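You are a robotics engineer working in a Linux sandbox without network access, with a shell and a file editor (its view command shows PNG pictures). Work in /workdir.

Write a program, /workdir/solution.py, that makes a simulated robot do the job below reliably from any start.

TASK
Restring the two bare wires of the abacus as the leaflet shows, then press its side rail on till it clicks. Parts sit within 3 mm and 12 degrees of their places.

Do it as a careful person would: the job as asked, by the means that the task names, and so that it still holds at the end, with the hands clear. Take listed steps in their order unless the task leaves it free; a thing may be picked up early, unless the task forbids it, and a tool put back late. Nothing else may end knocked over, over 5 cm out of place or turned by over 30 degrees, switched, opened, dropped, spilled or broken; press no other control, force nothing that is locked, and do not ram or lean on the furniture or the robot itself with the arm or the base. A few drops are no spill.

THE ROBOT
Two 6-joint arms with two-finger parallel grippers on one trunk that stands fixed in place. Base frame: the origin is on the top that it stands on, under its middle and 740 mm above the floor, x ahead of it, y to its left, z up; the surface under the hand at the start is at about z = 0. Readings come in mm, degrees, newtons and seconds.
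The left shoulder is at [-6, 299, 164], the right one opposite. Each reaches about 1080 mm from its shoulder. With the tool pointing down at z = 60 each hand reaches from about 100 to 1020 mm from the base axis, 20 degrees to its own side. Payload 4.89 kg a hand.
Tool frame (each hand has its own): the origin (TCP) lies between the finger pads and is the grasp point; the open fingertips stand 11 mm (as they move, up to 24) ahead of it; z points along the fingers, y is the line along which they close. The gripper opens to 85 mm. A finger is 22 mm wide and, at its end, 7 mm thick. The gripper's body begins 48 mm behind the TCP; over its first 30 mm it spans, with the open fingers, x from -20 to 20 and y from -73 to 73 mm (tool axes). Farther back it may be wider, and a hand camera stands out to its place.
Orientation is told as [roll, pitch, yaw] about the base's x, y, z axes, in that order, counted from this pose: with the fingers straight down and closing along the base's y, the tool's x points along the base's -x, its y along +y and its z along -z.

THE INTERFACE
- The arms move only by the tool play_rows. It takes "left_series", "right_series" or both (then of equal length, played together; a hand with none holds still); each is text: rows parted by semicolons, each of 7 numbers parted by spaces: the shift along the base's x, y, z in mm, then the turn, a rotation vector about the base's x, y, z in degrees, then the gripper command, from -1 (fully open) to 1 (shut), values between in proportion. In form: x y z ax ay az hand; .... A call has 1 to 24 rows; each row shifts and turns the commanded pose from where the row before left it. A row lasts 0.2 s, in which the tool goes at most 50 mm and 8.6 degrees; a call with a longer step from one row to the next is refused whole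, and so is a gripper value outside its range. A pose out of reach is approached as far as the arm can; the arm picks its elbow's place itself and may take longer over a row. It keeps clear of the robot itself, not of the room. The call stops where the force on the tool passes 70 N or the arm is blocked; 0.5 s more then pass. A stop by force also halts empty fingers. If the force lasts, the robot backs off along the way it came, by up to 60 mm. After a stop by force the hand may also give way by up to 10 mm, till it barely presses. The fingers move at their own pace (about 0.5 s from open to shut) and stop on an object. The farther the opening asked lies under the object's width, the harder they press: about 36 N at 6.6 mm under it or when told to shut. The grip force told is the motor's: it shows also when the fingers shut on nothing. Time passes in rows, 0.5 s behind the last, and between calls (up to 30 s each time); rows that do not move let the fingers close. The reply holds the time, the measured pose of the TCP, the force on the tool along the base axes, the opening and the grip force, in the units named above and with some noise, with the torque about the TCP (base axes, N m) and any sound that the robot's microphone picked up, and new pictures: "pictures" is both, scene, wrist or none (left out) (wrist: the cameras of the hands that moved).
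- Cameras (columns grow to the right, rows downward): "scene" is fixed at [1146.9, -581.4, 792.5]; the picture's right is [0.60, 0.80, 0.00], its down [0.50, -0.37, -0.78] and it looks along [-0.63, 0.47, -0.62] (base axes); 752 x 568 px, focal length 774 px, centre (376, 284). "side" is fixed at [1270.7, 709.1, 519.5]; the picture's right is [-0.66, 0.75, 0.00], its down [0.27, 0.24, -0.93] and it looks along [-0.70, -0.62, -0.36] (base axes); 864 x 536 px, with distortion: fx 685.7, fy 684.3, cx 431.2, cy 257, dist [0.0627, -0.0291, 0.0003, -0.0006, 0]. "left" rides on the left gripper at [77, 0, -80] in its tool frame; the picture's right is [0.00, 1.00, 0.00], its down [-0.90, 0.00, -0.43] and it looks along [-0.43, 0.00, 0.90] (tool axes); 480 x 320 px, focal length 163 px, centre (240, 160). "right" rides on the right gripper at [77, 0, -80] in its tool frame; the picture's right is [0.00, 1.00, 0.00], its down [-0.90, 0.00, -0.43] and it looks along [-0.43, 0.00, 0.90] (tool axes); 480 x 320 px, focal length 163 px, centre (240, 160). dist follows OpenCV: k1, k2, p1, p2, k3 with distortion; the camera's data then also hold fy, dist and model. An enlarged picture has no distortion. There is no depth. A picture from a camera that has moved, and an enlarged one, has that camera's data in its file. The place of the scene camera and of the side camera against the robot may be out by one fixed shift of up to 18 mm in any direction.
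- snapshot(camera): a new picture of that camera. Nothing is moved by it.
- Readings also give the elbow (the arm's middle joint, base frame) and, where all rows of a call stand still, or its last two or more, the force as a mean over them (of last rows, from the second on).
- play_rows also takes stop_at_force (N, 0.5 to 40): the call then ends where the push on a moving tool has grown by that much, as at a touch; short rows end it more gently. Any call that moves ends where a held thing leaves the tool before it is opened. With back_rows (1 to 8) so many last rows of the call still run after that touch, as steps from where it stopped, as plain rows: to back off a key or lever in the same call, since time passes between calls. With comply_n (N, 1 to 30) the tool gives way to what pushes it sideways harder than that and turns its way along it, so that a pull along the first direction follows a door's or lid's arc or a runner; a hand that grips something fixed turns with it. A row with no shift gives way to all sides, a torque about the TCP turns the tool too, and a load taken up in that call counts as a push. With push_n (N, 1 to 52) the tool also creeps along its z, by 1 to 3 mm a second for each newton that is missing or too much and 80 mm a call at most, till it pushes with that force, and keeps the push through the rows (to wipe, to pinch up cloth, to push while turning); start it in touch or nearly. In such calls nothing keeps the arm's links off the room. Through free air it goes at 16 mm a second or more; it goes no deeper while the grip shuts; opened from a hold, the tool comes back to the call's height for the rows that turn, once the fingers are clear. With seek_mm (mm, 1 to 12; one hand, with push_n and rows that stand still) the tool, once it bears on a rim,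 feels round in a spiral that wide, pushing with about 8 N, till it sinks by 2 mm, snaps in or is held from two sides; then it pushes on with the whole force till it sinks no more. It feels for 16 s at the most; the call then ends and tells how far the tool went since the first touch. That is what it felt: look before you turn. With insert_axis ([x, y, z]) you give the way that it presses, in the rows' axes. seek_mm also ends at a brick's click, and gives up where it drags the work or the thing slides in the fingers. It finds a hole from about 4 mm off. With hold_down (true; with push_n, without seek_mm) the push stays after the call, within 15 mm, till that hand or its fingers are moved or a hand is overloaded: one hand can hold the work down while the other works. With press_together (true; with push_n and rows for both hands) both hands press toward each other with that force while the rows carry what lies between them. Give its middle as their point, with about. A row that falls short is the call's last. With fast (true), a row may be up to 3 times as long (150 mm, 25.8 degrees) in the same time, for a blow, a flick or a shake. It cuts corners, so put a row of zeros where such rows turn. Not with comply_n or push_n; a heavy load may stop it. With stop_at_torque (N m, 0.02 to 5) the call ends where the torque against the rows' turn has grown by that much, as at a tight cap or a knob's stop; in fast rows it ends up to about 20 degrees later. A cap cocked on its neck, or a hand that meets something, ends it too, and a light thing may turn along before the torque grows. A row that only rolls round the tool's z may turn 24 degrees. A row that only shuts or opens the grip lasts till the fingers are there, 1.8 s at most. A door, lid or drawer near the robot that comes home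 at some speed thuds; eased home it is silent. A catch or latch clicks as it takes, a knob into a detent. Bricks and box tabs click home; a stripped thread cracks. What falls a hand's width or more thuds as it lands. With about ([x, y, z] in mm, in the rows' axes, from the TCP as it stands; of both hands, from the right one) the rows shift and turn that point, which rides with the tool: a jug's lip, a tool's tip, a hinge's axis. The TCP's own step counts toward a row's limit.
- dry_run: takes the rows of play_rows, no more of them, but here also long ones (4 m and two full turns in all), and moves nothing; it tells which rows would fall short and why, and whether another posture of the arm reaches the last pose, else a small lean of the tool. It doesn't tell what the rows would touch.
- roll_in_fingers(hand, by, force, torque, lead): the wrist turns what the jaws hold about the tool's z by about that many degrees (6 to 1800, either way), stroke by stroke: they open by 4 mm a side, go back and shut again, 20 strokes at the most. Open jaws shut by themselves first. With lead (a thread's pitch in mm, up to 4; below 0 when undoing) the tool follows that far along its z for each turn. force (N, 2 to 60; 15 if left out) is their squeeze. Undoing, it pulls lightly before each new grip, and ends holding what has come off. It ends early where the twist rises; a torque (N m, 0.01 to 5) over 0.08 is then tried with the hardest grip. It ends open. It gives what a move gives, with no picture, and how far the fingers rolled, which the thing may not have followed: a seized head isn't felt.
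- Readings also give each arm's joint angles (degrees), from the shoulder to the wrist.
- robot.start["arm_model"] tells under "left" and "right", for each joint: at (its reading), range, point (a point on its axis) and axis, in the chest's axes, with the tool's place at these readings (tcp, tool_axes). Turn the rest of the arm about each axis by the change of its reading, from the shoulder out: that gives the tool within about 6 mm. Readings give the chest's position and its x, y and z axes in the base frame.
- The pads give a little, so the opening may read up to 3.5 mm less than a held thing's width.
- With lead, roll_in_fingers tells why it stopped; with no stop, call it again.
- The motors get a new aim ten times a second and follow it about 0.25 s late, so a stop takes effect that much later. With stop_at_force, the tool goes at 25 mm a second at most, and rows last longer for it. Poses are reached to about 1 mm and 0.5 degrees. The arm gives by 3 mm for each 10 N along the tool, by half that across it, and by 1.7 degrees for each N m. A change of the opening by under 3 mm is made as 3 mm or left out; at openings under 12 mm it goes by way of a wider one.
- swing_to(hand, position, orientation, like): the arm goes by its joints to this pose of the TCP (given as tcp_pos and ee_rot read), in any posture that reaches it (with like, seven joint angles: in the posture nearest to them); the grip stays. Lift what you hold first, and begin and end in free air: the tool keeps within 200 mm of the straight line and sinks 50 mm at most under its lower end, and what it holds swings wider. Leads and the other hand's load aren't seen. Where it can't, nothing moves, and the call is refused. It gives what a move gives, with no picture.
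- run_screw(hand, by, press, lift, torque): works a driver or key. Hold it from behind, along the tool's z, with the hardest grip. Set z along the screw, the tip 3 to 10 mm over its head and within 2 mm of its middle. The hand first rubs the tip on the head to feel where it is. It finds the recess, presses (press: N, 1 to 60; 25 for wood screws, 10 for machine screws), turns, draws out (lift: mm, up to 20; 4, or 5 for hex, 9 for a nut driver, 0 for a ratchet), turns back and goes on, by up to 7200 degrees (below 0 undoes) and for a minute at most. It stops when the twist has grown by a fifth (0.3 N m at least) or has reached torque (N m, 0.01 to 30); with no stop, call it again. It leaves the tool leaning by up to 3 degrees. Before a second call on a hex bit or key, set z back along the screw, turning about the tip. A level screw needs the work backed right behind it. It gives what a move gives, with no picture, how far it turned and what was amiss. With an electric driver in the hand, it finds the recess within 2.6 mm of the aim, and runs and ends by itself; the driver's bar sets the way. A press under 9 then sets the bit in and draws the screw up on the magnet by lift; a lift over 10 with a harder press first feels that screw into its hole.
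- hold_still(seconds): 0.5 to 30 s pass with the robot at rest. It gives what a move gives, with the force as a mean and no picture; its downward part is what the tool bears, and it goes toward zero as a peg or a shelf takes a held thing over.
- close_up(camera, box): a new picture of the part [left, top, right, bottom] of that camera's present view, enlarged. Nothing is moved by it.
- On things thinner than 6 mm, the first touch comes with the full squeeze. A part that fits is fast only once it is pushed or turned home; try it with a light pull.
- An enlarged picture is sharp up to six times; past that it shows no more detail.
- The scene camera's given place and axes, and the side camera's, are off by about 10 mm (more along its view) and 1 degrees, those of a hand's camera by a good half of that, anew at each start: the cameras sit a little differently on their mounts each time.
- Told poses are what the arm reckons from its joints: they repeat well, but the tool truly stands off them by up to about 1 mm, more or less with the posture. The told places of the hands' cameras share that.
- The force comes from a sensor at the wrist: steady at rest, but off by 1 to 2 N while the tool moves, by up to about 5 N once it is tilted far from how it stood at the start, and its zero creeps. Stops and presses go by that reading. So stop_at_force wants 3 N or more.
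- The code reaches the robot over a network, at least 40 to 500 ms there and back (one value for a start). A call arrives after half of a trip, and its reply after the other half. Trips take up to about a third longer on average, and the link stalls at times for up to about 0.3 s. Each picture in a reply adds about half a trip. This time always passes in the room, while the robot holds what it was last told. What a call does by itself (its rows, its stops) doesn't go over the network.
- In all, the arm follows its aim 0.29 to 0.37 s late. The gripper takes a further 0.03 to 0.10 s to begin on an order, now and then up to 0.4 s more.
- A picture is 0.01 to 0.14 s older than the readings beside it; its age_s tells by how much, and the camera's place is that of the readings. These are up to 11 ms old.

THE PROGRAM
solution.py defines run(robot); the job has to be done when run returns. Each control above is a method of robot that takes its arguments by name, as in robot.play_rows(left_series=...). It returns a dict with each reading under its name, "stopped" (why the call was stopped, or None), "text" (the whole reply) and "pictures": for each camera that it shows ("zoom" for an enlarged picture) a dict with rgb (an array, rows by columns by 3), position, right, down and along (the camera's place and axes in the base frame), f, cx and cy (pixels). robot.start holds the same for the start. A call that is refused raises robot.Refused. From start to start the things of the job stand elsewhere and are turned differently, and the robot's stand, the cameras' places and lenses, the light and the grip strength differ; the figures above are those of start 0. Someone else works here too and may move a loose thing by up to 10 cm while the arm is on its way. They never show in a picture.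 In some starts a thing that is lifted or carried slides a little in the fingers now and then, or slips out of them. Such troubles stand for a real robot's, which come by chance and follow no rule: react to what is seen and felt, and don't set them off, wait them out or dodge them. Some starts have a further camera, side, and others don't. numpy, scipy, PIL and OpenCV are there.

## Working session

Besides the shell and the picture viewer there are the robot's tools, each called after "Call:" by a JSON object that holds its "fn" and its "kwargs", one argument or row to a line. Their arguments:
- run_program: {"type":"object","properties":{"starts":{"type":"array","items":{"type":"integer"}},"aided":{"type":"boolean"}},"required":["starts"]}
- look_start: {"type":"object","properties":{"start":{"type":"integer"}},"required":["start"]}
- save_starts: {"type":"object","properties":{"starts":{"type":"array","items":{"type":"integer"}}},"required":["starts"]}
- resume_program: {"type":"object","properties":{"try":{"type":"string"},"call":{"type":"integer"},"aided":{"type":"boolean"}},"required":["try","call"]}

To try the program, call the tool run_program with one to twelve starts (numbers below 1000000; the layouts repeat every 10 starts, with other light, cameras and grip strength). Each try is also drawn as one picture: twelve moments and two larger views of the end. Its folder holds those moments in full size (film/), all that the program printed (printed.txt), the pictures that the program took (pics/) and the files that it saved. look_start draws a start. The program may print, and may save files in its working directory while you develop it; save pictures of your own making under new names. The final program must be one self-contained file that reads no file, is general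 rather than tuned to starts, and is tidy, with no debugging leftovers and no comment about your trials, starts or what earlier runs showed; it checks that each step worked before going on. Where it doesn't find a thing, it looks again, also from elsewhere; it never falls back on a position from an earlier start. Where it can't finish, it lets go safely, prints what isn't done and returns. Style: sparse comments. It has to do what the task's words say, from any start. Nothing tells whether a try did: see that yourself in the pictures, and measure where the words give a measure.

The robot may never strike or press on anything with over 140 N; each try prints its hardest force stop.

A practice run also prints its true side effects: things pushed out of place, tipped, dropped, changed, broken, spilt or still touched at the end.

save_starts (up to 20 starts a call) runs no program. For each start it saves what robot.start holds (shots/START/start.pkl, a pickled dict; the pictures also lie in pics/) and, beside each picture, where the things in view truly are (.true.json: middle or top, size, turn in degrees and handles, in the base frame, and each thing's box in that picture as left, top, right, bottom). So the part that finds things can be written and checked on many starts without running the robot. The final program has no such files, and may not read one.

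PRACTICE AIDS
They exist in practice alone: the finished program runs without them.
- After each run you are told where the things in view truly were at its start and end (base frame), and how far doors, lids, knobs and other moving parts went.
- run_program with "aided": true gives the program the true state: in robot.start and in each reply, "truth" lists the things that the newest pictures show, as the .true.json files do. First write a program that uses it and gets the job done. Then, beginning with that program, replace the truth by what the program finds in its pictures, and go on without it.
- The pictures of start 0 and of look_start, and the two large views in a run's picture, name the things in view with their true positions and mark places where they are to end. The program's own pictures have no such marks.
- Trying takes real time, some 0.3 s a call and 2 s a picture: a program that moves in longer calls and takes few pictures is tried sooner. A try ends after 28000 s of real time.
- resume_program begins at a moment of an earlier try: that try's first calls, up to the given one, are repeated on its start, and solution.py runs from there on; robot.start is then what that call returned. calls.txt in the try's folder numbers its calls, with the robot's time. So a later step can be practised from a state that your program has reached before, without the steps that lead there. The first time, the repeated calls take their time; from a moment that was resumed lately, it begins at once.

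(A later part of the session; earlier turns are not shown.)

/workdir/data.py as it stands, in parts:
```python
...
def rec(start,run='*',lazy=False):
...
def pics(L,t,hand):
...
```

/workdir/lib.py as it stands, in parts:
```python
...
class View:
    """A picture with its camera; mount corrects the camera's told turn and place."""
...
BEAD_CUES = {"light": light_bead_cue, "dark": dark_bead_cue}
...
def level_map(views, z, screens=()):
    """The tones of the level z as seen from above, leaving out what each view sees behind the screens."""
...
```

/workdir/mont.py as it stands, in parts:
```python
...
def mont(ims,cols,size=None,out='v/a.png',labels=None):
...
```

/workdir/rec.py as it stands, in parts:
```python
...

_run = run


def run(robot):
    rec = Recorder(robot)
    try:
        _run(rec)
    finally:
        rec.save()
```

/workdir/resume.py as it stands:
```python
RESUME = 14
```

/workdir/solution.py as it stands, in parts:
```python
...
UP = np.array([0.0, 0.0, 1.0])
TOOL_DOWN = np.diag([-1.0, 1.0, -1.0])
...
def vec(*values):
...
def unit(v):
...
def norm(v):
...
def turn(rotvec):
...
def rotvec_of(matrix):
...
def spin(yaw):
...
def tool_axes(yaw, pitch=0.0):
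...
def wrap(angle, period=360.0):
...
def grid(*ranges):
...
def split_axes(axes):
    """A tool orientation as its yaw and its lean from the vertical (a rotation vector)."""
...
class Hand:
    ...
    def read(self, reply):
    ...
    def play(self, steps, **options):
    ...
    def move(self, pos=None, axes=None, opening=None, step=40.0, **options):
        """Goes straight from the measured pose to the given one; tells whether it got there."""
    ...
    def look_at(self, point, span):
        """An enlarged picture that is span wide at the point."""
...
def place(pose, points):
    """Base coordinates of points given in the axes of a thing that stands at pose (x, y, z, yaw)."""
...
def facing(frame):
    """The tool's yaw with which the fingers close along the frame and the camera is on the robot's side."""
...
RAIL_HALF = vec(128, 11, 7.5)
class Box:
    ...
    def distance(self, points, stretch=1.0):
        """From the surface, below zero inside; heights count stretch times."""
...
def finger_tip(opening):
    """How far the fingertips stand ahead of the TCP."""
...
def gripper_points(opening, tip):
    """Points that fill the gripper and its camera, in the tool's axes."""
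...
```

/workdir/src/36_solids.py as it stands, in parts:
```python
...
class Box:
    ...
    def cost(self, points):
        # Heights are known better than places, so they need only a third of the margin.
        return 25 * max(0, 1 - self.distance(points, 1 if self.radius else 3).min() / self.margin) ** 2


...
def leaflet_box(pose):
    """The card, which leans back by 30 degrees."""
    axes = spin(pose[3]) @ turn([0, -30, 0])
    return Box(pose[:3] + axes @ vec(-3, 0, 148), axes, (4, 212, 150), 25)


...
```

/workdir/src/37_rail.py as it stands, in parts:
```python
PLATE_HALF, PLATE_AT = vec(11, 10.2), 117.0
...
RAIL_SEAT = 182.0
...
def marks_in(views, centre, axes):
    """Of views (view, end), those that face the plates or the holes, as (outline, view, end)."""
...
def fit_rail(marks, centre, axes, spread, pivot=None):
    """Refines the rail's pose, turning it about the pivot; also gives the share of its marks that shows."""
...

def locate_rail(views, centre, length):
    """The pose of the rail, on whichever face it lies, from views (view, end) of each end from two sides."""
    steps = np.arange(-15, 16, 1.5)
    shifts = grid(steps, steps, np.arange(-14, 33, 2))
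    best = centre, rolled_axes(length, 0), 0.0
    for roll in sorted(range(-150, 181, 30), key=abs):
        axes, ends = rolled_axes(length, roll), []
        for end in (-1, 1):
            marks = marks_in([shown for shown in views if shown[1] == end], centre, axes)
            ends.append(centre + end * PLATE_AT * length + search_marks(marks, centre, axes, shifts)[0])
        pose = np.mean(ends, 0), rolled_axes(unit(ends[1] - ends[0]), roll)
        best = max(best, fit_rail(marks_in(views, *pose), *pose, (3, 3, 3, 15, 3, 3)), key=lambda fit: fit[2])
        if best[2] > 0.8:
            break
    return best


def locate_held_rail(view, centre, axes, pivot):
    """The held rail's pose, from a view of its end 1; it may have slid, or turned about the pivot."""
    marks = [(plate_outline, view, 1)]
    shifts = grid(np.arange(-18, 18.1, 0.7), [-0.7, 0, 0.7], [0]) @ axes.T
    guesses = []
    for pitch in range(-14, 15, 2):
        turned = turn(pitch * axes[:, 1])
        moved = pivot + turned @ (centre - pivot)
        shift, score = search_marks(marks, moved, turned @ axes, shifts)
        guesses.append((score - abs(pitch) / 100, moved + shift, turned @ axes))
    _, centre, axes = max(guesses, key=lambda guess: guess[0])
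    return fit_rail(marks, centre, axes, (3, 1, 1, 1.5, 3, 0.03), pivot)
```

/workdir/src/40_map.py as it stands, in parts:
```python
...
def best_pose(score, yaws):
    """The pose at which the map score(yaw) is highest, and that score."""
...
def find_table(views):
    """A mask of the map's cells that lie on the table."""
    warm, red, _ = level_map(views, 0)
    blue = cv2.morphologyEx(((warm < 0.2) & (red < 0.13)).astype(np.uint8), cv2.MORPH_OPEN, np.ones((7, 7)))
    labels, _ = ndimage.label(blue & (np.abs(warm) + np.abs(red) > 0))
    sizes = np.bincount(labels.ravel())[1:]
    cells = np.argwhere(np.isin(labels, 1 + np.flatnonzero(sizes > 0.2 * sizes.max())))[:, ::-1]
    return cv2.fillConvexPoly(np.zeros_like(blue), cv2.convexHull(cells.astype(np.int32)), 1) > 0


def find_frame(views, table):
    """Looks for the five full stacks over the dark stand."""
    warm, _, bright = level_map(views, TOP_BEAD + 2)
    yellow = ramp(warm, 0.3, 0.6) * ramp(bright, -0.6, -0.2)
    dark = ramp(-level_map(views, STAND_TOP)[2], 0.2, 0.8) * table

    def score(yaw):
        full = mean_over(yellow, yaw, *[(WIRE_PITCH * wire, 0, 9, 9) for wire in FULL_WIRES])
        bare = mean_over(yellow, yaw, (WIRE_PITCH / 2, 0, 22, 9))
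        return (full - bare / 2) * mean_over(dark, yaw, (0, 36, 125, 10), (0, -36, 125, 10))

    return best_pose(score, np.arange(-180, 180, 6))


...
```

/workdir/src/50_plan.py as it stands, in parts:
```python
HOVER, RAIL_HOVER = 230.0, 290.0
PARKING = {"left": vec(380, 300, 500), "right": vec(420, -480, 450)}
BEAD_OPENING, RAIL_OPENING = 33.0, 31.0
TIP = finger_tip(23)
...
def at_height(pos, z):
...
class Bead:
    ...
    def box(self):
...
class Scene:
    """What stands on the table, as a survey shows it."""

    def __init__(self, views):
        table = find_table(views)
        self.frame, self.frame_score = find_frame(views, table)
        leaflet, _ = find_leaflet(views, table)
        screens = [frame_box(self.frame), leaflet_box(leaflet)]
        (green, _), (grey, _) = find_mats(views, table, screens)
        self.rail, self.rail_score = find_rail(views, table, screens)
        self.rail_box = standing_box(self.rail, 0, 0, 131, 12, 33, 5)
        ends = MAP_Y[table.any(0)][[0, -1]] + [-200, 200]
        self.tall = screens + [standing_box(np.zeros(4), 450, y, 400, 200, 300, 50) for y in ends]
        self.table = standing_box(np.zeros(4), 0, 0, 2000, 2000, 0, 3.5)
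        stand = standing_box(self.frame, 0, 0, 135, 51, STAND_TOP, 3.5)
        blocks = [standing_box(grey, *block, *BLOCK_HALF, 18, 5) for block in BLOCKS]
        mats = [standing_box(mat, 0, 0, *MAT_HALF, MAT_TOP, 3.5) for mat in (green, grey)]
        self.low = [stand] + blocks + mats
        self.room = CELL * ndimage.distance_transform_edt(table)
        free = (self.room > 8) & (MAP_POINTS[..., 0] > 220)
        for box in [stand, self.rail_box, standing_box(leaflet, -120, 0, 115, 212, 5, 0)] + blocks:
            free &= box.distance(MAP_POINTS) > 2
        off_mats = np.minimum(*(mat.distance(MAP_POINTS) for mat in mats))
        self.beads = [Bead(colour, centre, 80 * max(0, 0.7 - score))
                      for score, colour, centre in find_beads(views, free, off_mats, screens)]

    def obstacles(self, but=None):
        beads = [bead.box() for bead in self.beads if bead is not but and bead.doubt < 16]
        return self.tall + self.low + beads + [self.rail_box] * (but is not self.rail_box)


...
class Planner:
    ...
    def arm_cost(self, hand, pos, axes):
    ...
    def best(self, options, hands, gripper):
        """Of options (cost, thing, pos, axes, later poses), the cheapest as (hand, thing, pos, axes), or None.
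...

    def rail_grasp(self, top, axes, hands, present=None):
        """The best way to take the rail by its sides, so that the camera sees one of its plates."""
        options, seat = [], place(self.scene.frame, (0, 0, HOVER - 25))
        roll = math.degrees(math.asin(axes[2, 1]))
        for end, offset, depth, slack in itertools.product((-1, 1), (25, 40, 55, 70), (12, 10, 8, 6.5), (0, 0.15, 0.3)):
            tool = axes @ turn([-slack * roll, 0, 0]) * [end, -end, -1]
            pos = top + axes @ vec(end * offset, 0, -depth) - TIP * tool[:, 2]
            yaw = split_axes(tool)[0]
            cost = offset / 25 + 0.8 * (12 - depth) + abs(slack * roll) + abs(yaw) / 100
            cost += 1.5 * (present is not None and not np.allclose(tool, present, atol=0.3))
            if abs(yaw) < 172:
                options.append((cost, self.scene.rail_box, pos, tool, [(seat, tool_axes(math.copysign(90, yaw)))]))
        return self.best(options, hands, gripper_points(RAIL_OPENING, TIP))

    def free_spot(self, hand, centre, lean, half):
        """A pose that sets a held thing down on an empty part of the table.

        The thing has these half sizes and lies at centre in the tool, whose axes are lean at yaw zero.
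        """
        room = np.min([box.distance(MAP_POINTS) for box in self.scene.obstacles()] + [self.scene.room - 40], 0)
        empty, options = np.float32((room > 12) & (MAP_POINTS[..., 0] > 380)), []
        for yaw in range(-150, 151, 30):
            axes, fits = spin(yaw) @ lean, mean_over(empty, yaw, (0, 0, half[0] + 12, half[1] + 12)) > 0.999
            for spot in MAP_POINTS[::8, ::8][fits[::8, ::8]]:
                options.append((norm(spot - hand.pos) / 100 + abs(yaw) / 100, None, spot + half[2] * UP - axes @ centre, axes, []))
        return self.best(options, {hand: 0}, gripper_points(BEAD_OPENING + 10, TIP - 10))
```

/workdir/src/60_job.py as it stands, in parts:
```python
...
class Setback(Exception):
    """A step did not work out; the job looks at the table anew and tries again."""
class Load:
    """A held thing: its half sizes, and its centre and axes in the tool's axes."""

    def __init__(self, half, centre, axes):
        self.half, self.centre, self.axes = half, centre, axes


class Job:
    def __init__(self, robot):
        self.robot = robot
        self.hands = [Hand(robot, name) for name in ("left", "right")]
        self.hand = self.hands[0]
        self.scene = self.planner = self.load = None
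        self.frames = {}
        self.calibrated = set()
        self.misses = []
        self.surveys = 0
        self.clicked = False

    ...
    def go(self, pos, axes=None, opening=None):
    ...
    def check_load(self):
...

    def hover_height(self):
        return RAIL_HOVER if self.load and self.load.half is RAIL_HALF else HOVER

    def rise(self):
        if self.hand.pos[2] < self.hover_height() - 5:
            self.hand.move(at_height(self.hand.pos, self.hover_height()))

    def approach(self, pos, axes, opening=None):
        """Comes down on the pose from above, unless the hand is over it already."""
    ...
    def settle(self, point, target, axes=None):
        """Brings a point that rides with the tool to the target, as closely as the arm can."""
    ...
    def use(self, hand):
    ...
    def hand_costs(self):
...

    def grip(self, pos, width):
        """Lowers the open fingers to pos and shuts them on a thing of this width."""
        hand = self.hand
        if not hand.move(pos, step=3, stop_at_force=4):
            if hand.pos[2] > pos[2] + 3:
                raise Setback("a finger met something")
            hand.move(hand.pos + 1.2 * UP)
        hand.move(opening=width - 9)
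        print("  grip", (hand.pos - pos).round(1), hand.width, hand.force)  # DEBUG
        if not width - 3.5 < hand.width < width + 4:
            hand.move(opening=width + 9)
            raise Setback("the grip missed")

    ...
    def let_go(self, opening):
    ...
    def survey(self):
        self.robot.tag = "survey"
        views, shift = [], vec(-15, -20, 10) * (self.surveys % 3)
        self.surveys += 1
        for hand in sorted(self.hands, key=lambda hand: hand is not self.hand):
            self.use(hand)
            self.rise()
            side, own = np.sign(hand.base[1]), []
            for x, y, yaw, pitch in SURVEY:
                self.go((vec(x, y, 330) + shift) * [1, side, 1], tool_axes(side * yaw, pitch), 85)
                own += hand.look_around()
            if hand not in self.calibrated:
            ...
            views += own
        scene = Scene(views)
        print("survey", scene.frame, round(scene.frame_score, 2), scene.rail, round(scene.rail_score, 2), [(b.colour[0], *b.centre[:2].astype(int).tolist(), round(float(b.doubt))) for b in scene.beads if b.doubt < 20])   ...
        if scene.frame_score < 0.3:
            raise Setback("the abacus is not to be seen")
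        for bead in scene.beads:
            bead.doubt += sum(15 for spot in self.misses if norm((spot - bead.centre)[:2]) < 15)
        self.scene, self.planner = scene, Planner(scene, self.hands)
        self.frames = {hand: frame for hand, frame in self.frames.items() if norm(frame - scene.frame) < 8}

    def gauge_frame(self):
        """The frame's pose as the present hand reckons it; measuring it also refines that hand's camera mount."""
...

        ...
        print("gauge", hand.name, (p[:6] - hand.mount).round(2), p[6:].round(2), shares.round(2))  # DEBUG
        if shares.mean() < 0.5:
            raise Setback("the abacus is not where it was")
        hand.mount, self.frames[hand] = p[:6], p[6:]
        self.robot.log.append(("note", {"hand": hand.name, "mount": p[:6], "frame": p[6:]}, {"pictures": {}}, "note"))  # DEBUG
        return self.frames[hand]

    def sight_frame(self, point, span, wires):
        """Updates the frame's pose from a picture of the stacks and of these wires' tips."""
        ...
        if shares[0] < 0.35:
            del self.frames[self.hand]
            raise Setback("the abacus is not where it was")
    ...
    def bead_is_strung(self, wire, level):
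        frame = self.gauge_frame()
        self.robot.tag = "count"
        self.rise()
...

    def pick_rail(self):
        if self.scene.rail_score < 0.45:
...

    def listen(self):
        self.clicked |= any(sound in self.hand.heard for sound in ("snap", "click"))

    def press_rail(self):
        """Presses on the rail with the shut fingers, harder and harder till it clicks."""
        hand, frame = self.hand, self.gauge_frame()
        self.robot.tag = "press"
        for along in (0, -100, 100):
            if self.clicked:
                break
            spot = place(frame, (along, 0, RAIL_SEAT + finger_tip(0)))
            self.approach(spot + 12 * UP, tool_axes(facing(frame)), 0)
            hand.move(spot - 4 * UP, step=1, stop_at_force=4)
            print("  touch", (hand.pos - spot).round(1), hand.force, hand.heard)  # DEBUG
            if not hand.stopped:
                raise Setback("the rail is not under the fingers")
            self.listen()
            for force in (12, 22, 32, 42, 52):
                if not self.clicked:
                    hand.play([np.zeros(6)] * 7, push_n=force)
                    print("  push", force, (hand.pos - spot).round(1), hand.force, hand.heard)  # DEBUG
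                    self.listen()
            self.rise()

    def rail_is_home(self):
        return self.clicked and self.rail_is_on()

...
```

```bash
cd /workdir && python3 - <<'E'
import re
def sub(f,a,b,cnt=1):
    s=open(f).read(); assert a in s,(f,a); open(f,'w').write(s.replace(a,b,cnt))
# rail
sub('src/37_rail.py','''    for roll in sorted(range(-150, 181, 30), key=abs):''','''    for roll in sorted(range(-150, 181, 30), key=lambda roll: (roll % 90 > 0, roll % 180 > 0, abs(roll))):''')
sub('src/37_rail.py','(3, 1, 1, 1.5, 3, 0.03), pivot)','(3, 1, 1, 0.3, 3, 0.03), pivot)')
sub('src/37_rail.py','''def locate_rail(''','''def rail_faces(axes, toward):
    """The rail's axes, rolled by quarter turns till z points most nearly toward, and its half sizes along them."""
    roll = max(range(0, 360, 90), key=lambda roll: axes @ turn([roll, 0, 0])[:, 2] @ toward)
    return axes @ turn([roll, 0, 0]), RAIL_HALF[[0, 2, 1]] if roll % 180 else RAIL_HALF


def locate_rail(''')
# map
sub('src/40_map.py','''    blue = cv2.morphologyEx(((warm < 0.2) & (red < 0.13)).astype(np.uint8), cv2.MORPH_OPEN, np.ones((7, 7)))
    labels, _ = ndimage.label(blue & (np.abs(warm) + np.abs(red) > 0))
''','''    blue = np.uint8((warm < 0.2) & (red < 0.13) & (np.abs(warm) + np.abs(red) > 0))
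    for operation, size in ((cv2.MORPH_OPEN, (5, 5)), (cv2.MORPH_CLOSE, (15, 1)), (cv2.MORPH_OPEN, (91, 3))):
        blue = cv2.morphologyEx(blue, operation, np.ones(size), borderValue=0)
    labels, _ = ndimage.label(blue)
''')
sub('src/40_map.py','sizes > 0.2 * sizes.max()','sizes > 0.1 * sizes.max()')
# plan
s=open('src/50_plan.py').read()
s=s.replace('HOVER, RAIL_HOVER = 230.0, 290.0','HOVER = 230.0').replace('BEAD_OPENING, RAIL_OPENING = 33.0, 31.0','BEAD_OPENING, RAIL_PLAY = 33.0, 9.0')
s=s.replace('''    def __init__(self, views):
        table = find_table(views)
        self.frame, self.frame_score = find_frame(views, table)
''','''    def __init__(self, views, frame=None):
        table = find_table(views)
        self.frame, self.frame_score = find_frame(views, table) if frame is None else (frame, 1.0)
''')
a=s.index('    def rail_grasp'); b=s.index('    def free_spot')
s=s[:a]+'''    def rail_grasp(self, centre, axes, hands, present=None):
        """The best way to take the rail from above, so that the camera sees the nearer end."""
        options, seat = [], place(self.scene.frame, (0, 0, HOVER))
        axes, half = rail_faces(axes, UP)
        roll = math.degrees(math.asin(axes[2, 1]))
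        for end, offset, depth, slack in itertools.product((-1, 1), (25, 40, 55, 70), (12, 10, 8, 6.5), (0, 0.15, 0.3)):
            tool = axes @ turn([-slack * roll, 0, 0]) * [end, -end, -1]
            pos = centre + axes @ vec(end * offset, 0, half[2] - depth) - TIP * tool[:, 2]
            yaw = split_axes(tool)[0]
            cost = offset / 25 + 0.8 * (12 - depth) + abs(slack * roll) + abs(yaw) / 100
            cost += 1.5 * (present is not None and not np.allclose(tool, present, atol=0.6))
            if abs(yaw) < 172:
                options.append((cost, self.scene.rail_box, pos, tool, [(seat, tool_axes(math.copysign(90, yaw)))]))
        return self.best(options, hands, gripper_points(2 * half[1] + RAIL_PLAY, TIP))

    def handover(self, giver, taker, load):
        """Poses of both tools, leaning toward each other, that pass the rail on a quarter turn nearer to plates up."""
        options, toward = [], unit(taker.base - giver.base)
        for x, y, yaw, face in grid((450, 550), range(-250, 251, 125), range(-165, 166, 15), (-1, 1)):
            axes, centre = spin(yaw) @ turn([45 * face, 0, 0]) @ TOOL_DOWN, vec(x, y, HOVER + 30)
            if face * load.plates[1] > -0.5 and axes[:, 2] @ toward > 0.45:
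                taking = axes @ np.array([(-1, 0, 0), (0, 0, -face), (0, -face, 0)])
                poses = (centre - axes @ load.centre, axes), (centre + taking @ vec(35, 0, 12 - TIP - load.half[1]), taking)
                cost = max(0, 200 - self.scene.tall[0].distance(at_height(centre, 0))) / 40 - 3 * axes[:, 2] @ toward
                options.append((cost + self.arm_cost(giver, *poses[0]) + self.arm_cost(taker, *poses[1]), poses))
        cost, poses = min(options, key=lambda option: option[0])
        return poses if cost < math.inf else None

'''+s[b:]
open('src/50_plan.py','w').write(s)

s=open('src/60_job.py').read()
def rep(a,b):
    global s
    assert a in s,a
    s=s.replace(a,b,1)
rep('''    """A held thing: its half sizes, and its centre and axes in the tool's axes."""

    def __init__(self, half, centre, axes):
        self.half, self.centre, self.axes = half, centre, axes
''','''    """A held thing: its half sizes and, in the tool's axes, its centre, its axes and where a rail's plates face."""

    def __init__(self, half, centre, axes, plates=None):
        self.half, self.centre, self.axes, self.plates = half, centre, axes, plates
''')
rep('self.scene = self.planner = self.load = None','self.scene = self.planner = self.load = self.rail_on_frame = None')
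rep('''    def hover_height(self):
        return RAIL_HOVER if self.load and self.load.half is RAIL_HALF else HOVER

''','')
s=s.replace('self.hover_height()','HOVER')
rep('''    def grip(self, pos, width):
        """Lowers the open fingers to pos and shuts them on a thing of this width."""
        hand = self.hand
        if not hand.move(pos, step=3, stop_at_force=4):
            if hand.pos[2] > pos[2] + 3:
                raise Setback("a finger met something")
            hand.move(hand.pos + 1.2 * UP)
''','''    def use_for_frame(self):
        """Takes the hand that best reaches over the frame; gives the frame's pose as that hand reckons it."""
        pose = place(self.scene.frame, (0, 0, HOVER)), tool_axes(facing(self.scene.frame))
        costs = self.hand_costs()
        self.use(min(costs, key=lambda hand: 5 * costs[hand] + self.planner.arm_cost(hand, *pose)))
        return self.frames.get(self.hand, self.scene.frame)

    def grip(self, pos, width):
        """Advances the open fingers to pos and shuts them on a thing of this width."""
        hand, way = self.hand, unit(pos - self.hand.pos)
        if not hand.move(pos, step=3, stop_at_force=4):
            if (pos - hand.pos) @ way > 3:
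                raise Setback("a finger met something")
            hand.move(hand.pos - 1.2 * way)
''')
rep('scene = Scene(views)','scene = Scene(views, next(iter(self.frames.values()), None))')
rep('''        self.frames = {hand: frame for hand, frame in self.frames.items() if norm(frame - scene.frame) < 8}
''','')
rep('''        if scene.frame_score < 0.3:
            raise Setback("the abacus is not to be seen")
''','''        if scene.frame_score < 0.3:
            raise Setback("the abacus is not to be seen")
        if self.scene and abs(wrap(scene.frame[3] - self.scene.frame[3])) > 120 and self.strung > 8:
            scene.frame[3] += 180
''' if False else '''        if scene.frame_score < 0.3:
            raise Setback("the abacus is not to be seen")
''')
rep('''        if shares.mean() < 0.5:
            raise Setback("the abacus is not where it was")''','''        if shares.mean() < 0.5:
            self.frames.clear()
            raise Setback("the abacus is not where it was")''')
rep('del self.frames[self.hand]','self.frames.clear()')
rep('''        frame = self.gauge_frame()
        self.robot.tag = "count"''','''        self.use_for_frame()
        frame = self.gauge_frame()
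        self.robot.tag = "count"''')
a=s.index('    def pick_rail'); b=s.index('    def listen')
s=s[:a]+'''    def sight_rail(self, centre, length, tool):
        """Looks at both ends of the rail from both sides; gives its pose and the share of it that shows."""
        hand, views = self.hand, []
        inward = np.cross(UP, length) * np.sign(np.cross(UP, length) @ (hand.base - centre))
        self.rise()
        for aside in (90, -70):
            hand.move(centre + 225 * UP + aside * inward - 35 * tool[:, 0], tool, 85)
            views += [(hand.look_at(centre + end * PLATE_AT * length, 120), end) for end in (-1, 1)]
        centre, axes, share = locate_rail(views, centre, length)
        print("  rail", centre.round(1), Rotation.from_matrix(axes).as_euler("xyz", degrees=True).round(1), round(share, 2))  # DEBUG
        return centre, axes, share

    def rail_load(self, centre, axes):
        hand = self.hand
        half = rail_faces(axes, -hand.axes[:, 2])[1]
        return Load(half, (centre - hand.pos) @ hand.axes * [1, 0, 1], np.diag([1.0, -1.0, -1.0]), axes[:, 2] @ hand.axes)

    def pick_rail(self):
        if self.rail_on_frame:
            centre, axes = self.rail_on_frame
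            self.frames.setdefault(self.hand, self.scene.frame)
        elif self.scene.rail_score > 0.45:
            centre, axes = at_height(self.scene.rail, 20), spin(self.scene.rail[3])
            choice = self.planner.rail_grasp(centre, axes, self.hand_costs())
            if choice is None:
                raise Setback("the rail is out of reach")
            self.use(choice[0])
            self.gauge_frame()
            self.robot.tag = "rail"
            centre, axes, share = self.sight_rail(centre, axes[:, 0], choice[3])
            if share < 0.5:
                raise Setback("the rail is not where it was")
        else:
            raise Setback("the rail is not to be seen")
        hand = self.hand
        choice = self.planner.rail_grasp(centre, axes, {hand: 0}, hand.axes)
        if choice is None:
            raise Setback("the rail is out of reach")
        pos, tool = choice[2:]
        width = 2 * rail_faces(axes, UP)[1][1]
        print("  plan", hand.name, round(split_axes(tool)[0]), split_axes(tool)[1].round(), ((centre - pos) @ tool).round(1))  # DEBUG
        self.approach(pos + 35 * UP, tool, width + RAIL_PLAY)
        end = np.sign(tool[:, 0] @ axes[:, 0])
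        marks = marks_in([(hand.look_at(centre + end * 105 * axes[:, 0], 90), end)], centre, axes)
        print("  close", fit_rail(marks, centre, axes, (2, 2, 1, 1, 0.3, 0.3))[2])  # DEBUG
        if abs(axes[2, 2]) > 0.7 and fit_rail(marks, centre, axes, (2, 2, 1, 1, 0.3, 0.3))[2] < 0.4:
            raise Setback("the rail is not where it was")
        self.grip(pos, width)
        self.load, self.rail_on_frame = self.rail_load(centre, axes), None
        self.go(at_height(hand.pos, HOVER + 20))

    def pass_rail(self):
        """Hands the rail to the other hand, which takes it by the next pair of faces."""
        giver, load = self.hand, self.load
        taker = self.hands[giver is self.hands[0]]
        self.robot.tag = "pass"
        poses = self.planner.handover(giver, taker, load)
        if poses is None:
            raise Setback("the hands cannot meet to turn the rail")
        self.go(*poses[0])
        (planned, _), (pos, tool) = poses
        pos, width = pos + giver.pos - planned, 2 * load.half[2]
        plates = giver.axes @ load.plates
        axes = np.column_stack([giver.axes[:, 0], np.cross(plates, giver.axes[:, 0]), plates])
        self.hand, self.load, leaving, holding = taker, None, taker, giver
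        try:
            for back in (150, 35):
                self.go(pos - back * tool[:, 2], tool, width + 2 * RAIL_PLAY)
            self.grip(pos, width)
            load, leaving, holding = self.rail_load(giver.pos + giver.axes @ load.centre, axes), giver, taker
        finally:
            self.hand = leaving
            leaving.move(opening=45)
            leaving.move(leaving.pos - 120 * leaving.axes[:, 2])
            leaving.move(PARKING[leaving.name], tool_axes(0))
            self.hand, self.load = holding, load
        self.check_load()

    def sight_held_rail(self):
        """Updates how the rail lies in the jaws; gives how high its higher end is over the seat."""
        hand, load = self.hand, self.load
        centre, axes = hand.pos + hand.axes @ load.centre, hand.axes @ load.axes
        view = hand.look_at(centre + axes @ vec(PLATE_AT, 0, RAIL_HALF[2]), 110)
        centre, axes, share = locate_held_rail(view, centre, axes, hand.pos + 18 * hand.axes[:, 2])
        print("  held", ((centre - hand.pos) @ hand.axes - load.centre).round(2), rotvec_of(load.axes.T @ hand.axes.T @ axes).round(2), share.round(2), hand.width)  # DEBUG
        if share < 0.45:
            raise Setback("the rail does not show in the fingers")
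        load.centre, load.axes = (centre - hand.pos) @ hand.axes, hand.axes.T @ axes
        return centre[2] + PLATE_AT * abs(axes[2, 0]) - self.frames[hand][2] - RAIL_SEAT

    def lay_rail_on(self):
        """Carries the rail, plates up, over the frame and lowers it over the pegs."""
        self.pick_rail()
        while self.load.plates[2] > -0.7:
            self.pass_rail()
        hand, load = self.hand, self.load
        if hand.width > 2 * RAIL_HALF[1] + 0.8:
            raise Setback("the rail sits askew in the fingers")
        frame = self.frames.setdefault(hand, self.scene.frame)
        self.robot.tag = "seat"
        way = math.copysign(1, wrap(split_axes(hand.axes)[0] - facing(frame)))

        def level():
            return spin(facing(frame) - 90 * way) @ load.axes.T

        side = np.sign((hand.pos - frame[:3]) @ spin(frame[3])[:, 1])
        self.approach(place(frame, (0, 45 * side, RAIL_SEAT + 45)) - level() @ load.centre, level())
        frame = self.sight_frame(place(frame, (0, 0, 160)) + 45 * level()[:, 0], 170, range(-3, 4))
        for nudge in ((0, 0), (0, 0), (1.2, 0), (-1.2, 0), (0, 1.2), (0, -1.2)):
            self.go(place(frame, (0, 0, RAIL_SEAT + 26)) - level() @ load.centre, level())
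            self.sight_held_rail()
            self.settle(load.centre, place(frame, (*nudge, RAIL_SEAT + 15)), level())
            print("  settled", (hand.pos + hand.axes @ load.centre - place(frame, (*nudge, RAIL_SEAT + 15))).round(2), rotvec_of(hand.axes @ level().T).round(2))  # DEBUG
            hand.move(hand.pos - 17 * UP, step=1, stop_at_force=7)
            self.listen()
            self.check_load()
            print("  lowered", round((hand.pos + hand.axes @ load.centre - frame[:3])[2] - RAIL_SEAT, 1), hand.force, hand.heard, bool(hand.stopped))  # DEBUG
            if self.clicked or self.sight_held_rail() < 5:
                return self.let_go(2 * RAIL_HALF[1] + 2 * RAIL_PLAY)
        raise Setback("the rail did not go over its pegs")

    def rail_is_on(self):
        frame = self.use_for_frame()
        self.robot.tag = "railcheck"
        seat, length = place(frame, (0, 0, RAIL_SEAT)), spin(frame[3])[:, 0]
        yaw = facing(frame) + math.copysign(90, split_axes(self.hand.axes)[0] - facing(frame))
        centre, axes, share = self.sight_rail(seat, length, tool_axes(yaw))
        self.rail_on_frame = (centre, axes) if share > 0.6 else None
        misses = norm(centre - seat + np.outer([-PLATE_AT, PLATE_AT], axes[:, 0] - length))
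        print("  rail on", misses.round(1))  # DEBUG
        return share > 0.6 and axes[2, 2] > 0.99 and misses.max() < 4.5

'''+s[b:]
a=s.index('    def press_rail'); b=s.index('    def rail_is_home')
s=s[:a]+'''    def press_rail(self):
        """Presses on the rail with the shut fingers, harder and harder till it clicks."""
        frame = self.use_for_frame()
        hand = self.hand
        self.robot.tag = "press"
        for along in (-105, 105, 0):
            self.clicked = False
            spot = place(frame, (along, 0, RAIL_SEAT + RAIL_HALF[2] + finger_tip(0)))
            self.approach(spot + 12 * UP, tool_axes(facing(frame)), 0)
            hand.move(spot - 4 * UP, step=1, stop_at_force=4)
            print("  touch", (hand.pos - spot).round(1), hand.force, hand.heard)  # DEBUG
            if not hand.stopped:
                raise Setback("the rail is not under the fingers")
            self.listen()
            for force in (12, 22, 32, 42, 52):
                if not self.clicked:
                    hand.play([np.zeros(6)] * 7, push_n=force)
                    print("  push", force, (hand.pos - spot).round(1), hand.force, hand.heard)  # DEBUG
                    self.listen()
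            self.rise()
        self.clicked = True

'''+s[b:]
open('src/60_job.py','w').write(s)
s=open('rec.py').read()
s=s.replace('''_run = run
''','''_run = run
_print = print


def print(*a):
    with open('dbg.txt', 'a') as f:
        _print(*a, file=f)
    if str(a[0]).startswith(('Trying', 'Not done', 'The abacus', 'Stopped')):
        _print(' '.join(map(str, a))[:130])
''')
open('rec.py','w').write(s)
E
python3 build.py rec.py resume.py; cat t_map.py | head -50; python3 -m pyflakes solution.py 2>&1 | head
```

```text
from data import *
from lib import *
import time,sys
M=pickle.load(open('mounts2.pkl','rb'))
ims=[]
for s in range(30,40):
    L=rec(s,'009'); T=L[0][2]['truth']
    vs=[View(p,M[s,h][0]) for h in ('left','right') for p in pics(L,'survey',h)]
    t=time.time()
    table=find_table(vs); fr=find_frame(vs,table); lf=find_leaflet(vs,table); sc=[frame_box(fr[0]),leaflet_box(lf[0])]
    mats=find_mats(vs,table,sc); rail=find_rail(vs,table,sc); free=ndimage.binary_erosion(table,iterations=4)&(MAP_POINTS[...,0]>220)
    for b in [standing_box(fr[0],0,0,142,54,16),standing_box(rail[0],0,0,132,13,20)]+[standing_box(mats[1][0],*k,6,26,18) for k in BLOCKS]: free&=b.distance(MAP_POINTS)>0
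    B=find_beads(vs,free,sc)
    r=[x for x in T if 'rail' in x['name']][0]
    f=lambda a:'%s %.2f'%(np.round(a[0],1),a[1])
    print(s,'%.0fs'%(time.time()-t),'fr',f(fr),'lf',f(lf),'mats',f(mats[0]),f(mats[1]),'rail',np.round(rail[0]-[*r['centre'][:2],rail[0][2]-wrap(rail[0][2]-r['yaw'],180)],1),'%.2f'%rail[1])
    for c in BEAD_CUES:
        P=np.array([x['centre'] for x in T if c in x['name']])
        good=[(b[0],norm(P[:,:2]-b[2][:2]).min()) for b in B if b[1]==c and norm(P[:,:2]-b[2][:2]).min()<8]
        print('    ',c,len(good),np.array(good)[-3:,0],'err %.1f'%max(g[1] for g in good),'false',[(round(float(b[0]),2),*b[2][:2].astype(int).tolist()) for b in B if b[1]==c and norm(P[:,:2]-b[2][:2]).min()>=8][:4])
    w,r_,b=level_map(vs,10,sc)
    im=np.clip(np.dstack([np.exp(b-w/2),np.exp(b+w/2-r_),np.exp(b+w/2)])*150*(0.5+0.5*table[...,None]),0,255).astype(np.uint8)
    ims.append(im)
mont(ims,2)
python3.13: No module named pyflakes
```

```bash
cd /workdir && cat > t_map.py <<'E'
from data import *
from lib import *
import time,sys
M=pickle.load(open('mounts2.pkl','rb'))
ims=[]
for s in range(30,40):
    L=rec(s,'009'); T=L[0][2]['truth']
    vs=[View(p,M[s,h][0]) for h in ('left','right') for p in pics(L,'survey',h)]
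    t=time.time(); S=Scene(vs)
    r=[x for x in T if 'rail' in x['name']][0]
    print(s,'%.0fs'%(time.time()-t),'fr',S.frame,'%.2f'%S.frame_score,'rail',np.round(S.rail-[*r['centre'][:2],0,S.rail[3]-wrap(S.rail[3]-r['yaw'],180)],1),'%.2f'%S.rail_score,end=' ')
    for c in BEAD_CUES:
        P=np.array([x['centre'] for x in T if c in x['name']]); d=lambda b:norm(P[:,:2]-b.centre[:2]).min()
        good=[(b.doubt,d(b)) for b in S.beads if b.colour==c and d(b)<12]
        print(c,len(good),'doubt %d err %.0f'%tuple(np.max(good,0)),'F',[(round(float(b.doubt)),*b.centre[:2].astype(int).tolist()) for b in S.beads if b.colour==c and d(b)>=12 and b.doubt<22][:3],end=' ')
    print()
    w,r_,b=level_map(vs,10); table=S.room>0
    ims.append(np.clip(np.dstack([np.exp(b-w/2),np.exp(b+w/2-r_),np.exp(b+w/2)])*150*(0.4+0.6*table[...,None]),0,255).astype(np.uint8))
mont(ims,3,(460,196))
E
python3 t_map.py
```

```text
30 18s fr [506.  80.   0.  90.] 0.65 rail [-1.   3.   0.  -0.6] 0.86 light 10 doubt 0 err 2 F [] dark 4 doubt 0 err 2 F [] 
31 18s fr [506.  80.   0.  90.] 0.61 rail [-2.  3.  0.  0.] 0.88 light 10 doubt 0 err 2 F [] dark 4 doubt 17 err 1 F [(12, 486, 228)] 
32 18s fr [ 508. -120.    0.   90.] 0.63 rail [1.  1.  0.  0.6] 0.86 light 10 doubt 0 err 2 F [] dark 4 doubt 0 err 1 F [(14, 480, 26)] 
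33 18s fr [ 508. -120.    0.   90.] 0.57 rail [-2.  -1.   0.  -0.4] 0.98 light 10 doubt 0 err 5 F [] dark 4 doubt 1 err 4 F [(16, 232, 354), (17, 478, 26)] 
34 18s fr [ 508. -120.    0.   90.] 0.51 rail [-4.   3.   0.  -0.6] 0.85 light 10 doubt 12 err 3 F [] dark 4 doubt 0 err 2 F [(8, 480, 26), (14, 232, 356), (15, 262, 354)] 
35 18s fr [506.  80.   0.  90.] 0.60 rail [-3.   1.   0.   1.2] 0.91 light 10 doubt 0 err 1 F [] dark 4 doubt 0 err 1 F [(18, 484, 226)] 
36 18s fr [ 508. -120.    0.   90.] 0.53 rail [ 0.  -1.   0.   2.2] 0.82 light 10 doubt 10 err 3 F [] dark 4 doubt 0 err 2 F [(3, 232, 354), (11, 478, 26)] 
37 17s fr [ 506. -120.    0.   90.] 0.66 rail [1.  2.  0.  0.4] 0.89 light 10 doubt 0 err 2 F [] dark 4 doubt 0 err 2 F [(10, 478, 26)] 
38 18s fr [504.  130.    0.   91.2] 0.69 rail [-1. -3.  0.  0.] 0.95 light 10 doubt 0 err 2 F [] dark 4 doubt 0 err 1 F [(18, 478, 278)] 
39 19s fr [ 508. -120.    0.   90.] 0.69 rail [1.  0.  0.  0.4] 0.83 light 10 doubt 0 err 4 F [] dark 4 doubt 0 err 2 F [(13, 480, 26), (20, 466, 264)] 
```

View /workdir/v/a.png

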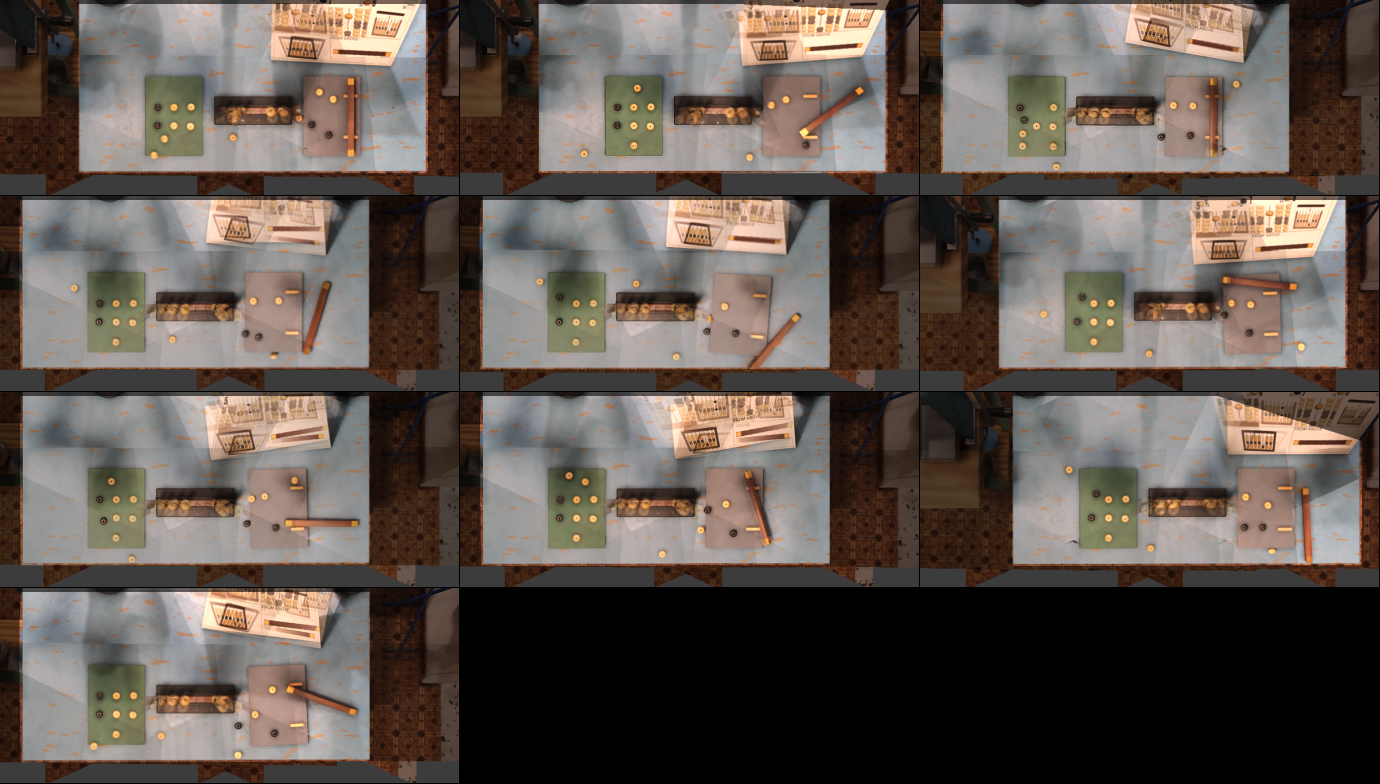

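```bash
cd /workdir && sed -n 440,448p runs/012_start0/calls.txt | cut -c1-150
```

```text
440 661.2 s close_up
441 664.3 s play_rows
442 665.4 s play_rows
443 667.5 s play_rows
444 668.7 s play_rows
445 671.2 s play_rows
446 671.2 s close_up
447 671.4 s close_up
448 673.5 s play_rows
```

Call:
{"fn": "resume_program", "kwargs": {
  "try": "012_start0",
  "call": 445
}}

```text
start 0: the program ran to its end; ended at 1032 s after 237 calls; force stops 1, the hardest at 77 N; side effects: abacus frame tipped; picture: runs/014_start0/film.png
truly, at the start (base frame, mm): light abacus bead middle [493.0, -136.0, 16.0], turned 90.0 degrees; light abacus bead middle [559.0, -138.0, 16.0], turned 90.0 degrees; light abacus bead middle [466.0, 360.0, 16.0], turned 53.0 degrees; light abacus bead middle [657.0, -265.0, 16.0], turned 150.0 degrees; dark abacus bead middle [494.0, -251.0, 16.0], turned 90.0 degrees; dark abacus bead middle [553.0, 284.0, 16.0], turned 90.0 degrees; light abacus bead middle [557.0, -194.0, 16.0], turned 90.0 degrees; light abacus bead middle [599.0, 11.0, 6.0], turned -5.0 degrees; light abacus bead middle [532.0, 240.0, 6.0], turned 113.0 degrees; light abacus bead middle [494.0, -194.0, 16.0], turned 90.0 degrees; light abacus bead middle [601.0, -228.0, 16.0], turned -33.0 degrees; dark abacus bead middle [589.0, 343.0, 16.0], turned 90.0 degrees; dark abacus bead middle [556.0, -253.0, 16.0], turned 90.0 degrees; light abacus bead middle [442.0, 312.0, 16.0], turned -67.0 degrees; abacus side rail middle [525.0, 419.0, 26.0], turned -180.0 degrees; open abacus frame middle [505.0, 80.0, 100.0], turned 90.0 degrees
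truly, at the end (base frame, mm): light abacus bead middle [362.0, 245.0, 39.0], turned -100.0 degrees; light abacus bead middle [352.0, 246.0, 45.0], turned -89.0 degrees; light abacus bead middle [373.0, 244.0, 33.0], turned -97.0 degrees; light abacus bead middle [379.0, 213.0, 25.0], turned -35.0 degrees; dark abacus bead middle [368.0, 214.0, 31.0], turned -92.0 degrees; dark abacus bead middle [331.0, 249.0, 56.0], turned -89.0 degrees; light abacus bead middle [310.0, 251.0, 67.0], turned -74.0 degrees; light abacus bead middle [299.0, 252.0, 73.0], turned 161.0 degrees; light abacus bead middle [347.0, 216.0, 42.0], turned 55.0 degrees; light abacus bead middle [320.0, 250.0, 61.0], turned -89.0 degrees; light abacus bead middle [289.0, 253.0, 79.0], turned -105.0 degrees; dark abacus bead middle [341.0, 247.0, 50.0], turned -89.0 degrees; dark abacus bead middle [357.0, 215.0, 37.0], turned -92.0 degrees; light abacus bead middle [383.0, 243.0, 28.0], turned 100.0 degrees; abacus side rail middle [469.0, 78.0, 24.0], turned 88.0 degrees; noodle machine crank middle [276.0, -644.0, 187.0], turned to 0.0 degrees (shut 0.0, open 360.0)
truly, parts that move: noodle machine crank turns from 0 (shut) to 360 (open) degrees: 0 at the start, 0 to 0 on the way, 0 at the end
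Trying again: the arm did not get there (stopped in row 4 (left hand): the force on the tool passed its limit at 77 N (the reading
Trying again: the abacus is not where it was
Trying again: the abacus is not where it was
Trying again: the abacus is not where it was
Trying again: the abacus is not where it was
Trying again: the abacus is not to be seen
Not done: laying the rail on; pressing the rail home
```

```bash
cd /workdir && grep -v ^survey runs/014_start0/dbg.txt | head -24 | cut -c1-260; python3 calls.py 14 0 38-72 | grep -v pic | cut -c1-250
```

```text
STEP laying the rail on
gauge left [ 0.11  0.02 -0.05 -0.31  0.18 -0.24] [ 5.0621e+02  7.9630e+01 -2.8000e-01  9.0150e+01] [0.99 0.91 0.77 1.   1.  ]
  rail [470.5  77.   24.5] [  2.1  -0.1 -91.4] 0.59
  plan left -91 [-0. -1.  0.] [-25.   -0.   19.5]
Trying again: the arm did not get there (stopped in row 4 (left hand): the force on the tool passed its limit at 77 N (the readings are from after the stop); the commanded pose is now the measured one)
  rail [505.5  74.9 179.6] [-120.9   -4.8   94.9] 0.17
  rail on [15.5 14.1]
gauge right [ 0.15 -0.08 -0.02 -0.61 -1.11  0.06] [503.35  78.02   1.16  90.11] [0.   0.07 0.05 0.06 0.  ]
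Trying again: the abacus is not where it was
  rail [338.9 317.3 173. ] [-143.2    2.7   68.3] 0.24
  rail on [13.8 20.1]
gauge left [-0.04 -0.08  0.   -0.5   0.26 -0.84] [332.97 329.56  -1.75  68.99] [0.03 0.12 0.27 0.08 0.17]
Trying again: the abacus is not where it was
  rail [364.1 365.5 207.1] [-33.1   5.3  59.3] 0.22
  rail on [37.7 18.5]
gauge left [-0.04  0.03  0.01  0.32  0.3   0.  ] [363.09 356.15  -0.49  59.18] [0.14 0.21 0.17 0.01 0.1 ]
Trying again: the abacus is not where it was
  rail [321.9 364.8 212.9] [-120.2   -0.5   84.9] 0.38
  rail on [30.8 35.5]
gauge left [ 0.02 -0.01 -0.02 -0.14 -0.25 -0.2 ] [ 3.2329e+02  3.6035e+02 -1.0000e-01  7.9760e+01] [0.04 0.36 0.14 0.13 0.1 ]
Trying again: the abacus is not where it was
Trying again: the abacus is not to be seen
Not done: laying the rail on; pressing the rail home
38 rail l 12 [383.6, 119.3, 244.8] [-0.3, 0.0, 88.0] [0.3, 0.0, -1.3] 84.8  []
41 rail l 4 [543.2, 114.9, 245.5] [0.6, 0.1, 87.9] [-0.4, 0.3, -1.1] 84.8  []
44 rail l 23 [469.5, 101.2, 229.9] [1.1, -0.1, -91.0] [0.8, 0.2, -0.9] 31.5  []
45 rail l 4 [477.4, 101.4, 112.2] [6.8, -1.5, -90.8] [-0.7, 0.7, -0.9] 32.0 stopped in row 4 (left hand): the force on the tool passed its limit at 77 N (the readings are from after the stop); the commanded pose is now the measured one []
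46 survey l 3 [477.8, 101.6, 230.8] [5.4, -1.1, -90.8] [-0.3, 0.5, -5.0] 31.5  []
47 survey l 13 [516.2, 40.4, 340.1] [-0.2, -0.1, 0.1] [0.4, 0.1, -5.2] 84.8  []
50 survey l 7 [413.7, 39.6, 340.1] [0.0, 24.9, -25.5] [0.4, -0.6, -4.2] 84.8  []
53 survey l 9 [414.7, 240.5, 341.5] [0.2, 25.1, 20.1] [0.6, -1.3, -1.2] 85.2  ['heard: thud']
56 survey l 6 [515.7, 249.5, 340.1] [0.1, 0.0, 0.0] [-0.5, 0.8, -1.2] 85.2  []
59 survey l 6 [379.4, 299.8, 499.7] [0.0, -0.2, 0.0] [0.1, 0.7, -1.2] 85.2  []
60 survey r 12 [514.3, -39.2, 340.5] [-0.1, 0.2, 0.0] [0.0, -0.2, 0.2] 84.8  []
63 survey r 7 [415.0, -40.2, 339.4] [-0.1, 24.9, 25.1] [0.7, 0.3, 0.0] 84.8  []
66 survey r 9 [415.0, -240.5, 340.2] [0.3, 24.9, -20.0] [-0.4, 0.9, -0.1] 84.8  []
69 survey r 6 [515.5, -249.8, 340.5] [-0.2, 0.3, -0.2] [-0.2, -0.1, 0.2] 84.8  []
72 railcheck r 12 [415.5, 44.9, 405.9] [0.0, -0.4, -89.6] [0.0, 0.4, 0.2] 84.8  []
```

```bash
cd /workdir
python3 - <<'E'
def sub(f,a,b,cnt=1):
    s=open(f).read(); assert a in s,(f,a); open(f,'w').write(s.replace(a,b,cnt))
sub('src/36_solids.py','''        # Heights are known better than places, so they need only a third of the margin.
        return 25 * max(0, 1 - self.distance(points, 1 if self.radius else 3).min() / self.margin) ** 2''',
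'''        # Heights are known better than places, so they need only a third of the margin.
        gap = self.distance(points, 1 if self.radius else 3).min()
        return math.inf if gap < self.margin - 6.5 else 25 * max(0, 1 - gap / self.margin) ** 2''')
sub('src/36_solids.py','(4, 212, 150), 25)','(4, 212, 150), 18)')
sub('src/50_plan.py','''        beads = [bead.box() for bead in self.beads if bead is not but and bead.doubt < 16]
        return self.tall + self.low + beads + [self.rail_box] * (but is not self.rail_box)''',
'''        beads = [bead.box() for bead in self.beads if bead is not but and bead.doubt < 16]
        return [box for box in self.tall + self.low + [self.rail_box] if box is not but] + beads''')
sub('src/50_plan.py','''        roll = math.degrees(math.asin(axes[2, 1]))
''','''        roll = math.degrees(math.asin(axes[2, 1]))
        thing = self.scene.tall[0] if centre[2] > RAIL_SEAT - 10 else self.scene.rail_box
''')
sub('src/50_plan.py','options.append((cost, self.scene.rail_box, pos','options.append((cost, thing, pos')
sub('src/50_plan.py','''    def __init__(self, views, frame=None):
        table = find_table(views)
        self.frame, self.frame_score = find_frame(views, table) if frame is None else (frame, 1.0)''',
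'''    def __init__(self, views, frame, yaws):
        """frame is the frame's pose if that is known; else it is looked for at these yaws."""
        table = find_table(views)
        self.frame, self.frame_score = find_frame(views, table, yaws) if frame is None else (frame, 1.0)''')
sub('src/40_map.py','def find_frame(views, table):','def find_frame(views, table, yaws):')
sub('src/40_map.py','return best_pose(score, np.arange(-180, 180, 6))','return best_pose(score, yaws)')
sub('src/60_job.py','scene = Scene(views, next(iter(self.frames.values()), None))','scene = Scene(views, next(iter(self.frames.values()), None), self.frame_yaws)')
sub('src/60_job.py','''        hand.mount, self.frames[hand] = p[:6], p[6:]
''','''        hand.mount, self.frames[hand] = p[:6], p[6:]
        self.frame_yaws = p[9] + np.arange(-60, 61, 6)
''')
sub('src/60_job.py','''        self.frames = {}
''','''        self.frames = {}
        self.frame_yaws = np.arange(-180, 180, 6)
''')
sub('t_map.py','Scene(vs)','Scene(vs,None,np.arange(-180,180,6))')
E
cat > flip.py <<'E'
_lay = Job.lay_rail_on
FLIP = [0]


def lay_rail_on(self):
    if not FLIP[0]:
        FLIP[0] = 1
        self.pick_rail()
        n = 2 if self.scene.frame[1] > 0 else 1
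        self.load.plates = vec(0, 0, 1) if n == 2 else vec(0, 1, 0)
        while self.load.plates[2] > -0.7:
            self.pass_rail()
        raise Setback("flipped on purpose")
    _lay(self)


Job.lay_rail_on = lay_rail_on
E
python3 build.py rec.py resume.py flip.py && python3 t_plan.py 2>&1 | tail -5
```

```text
(no output)
```

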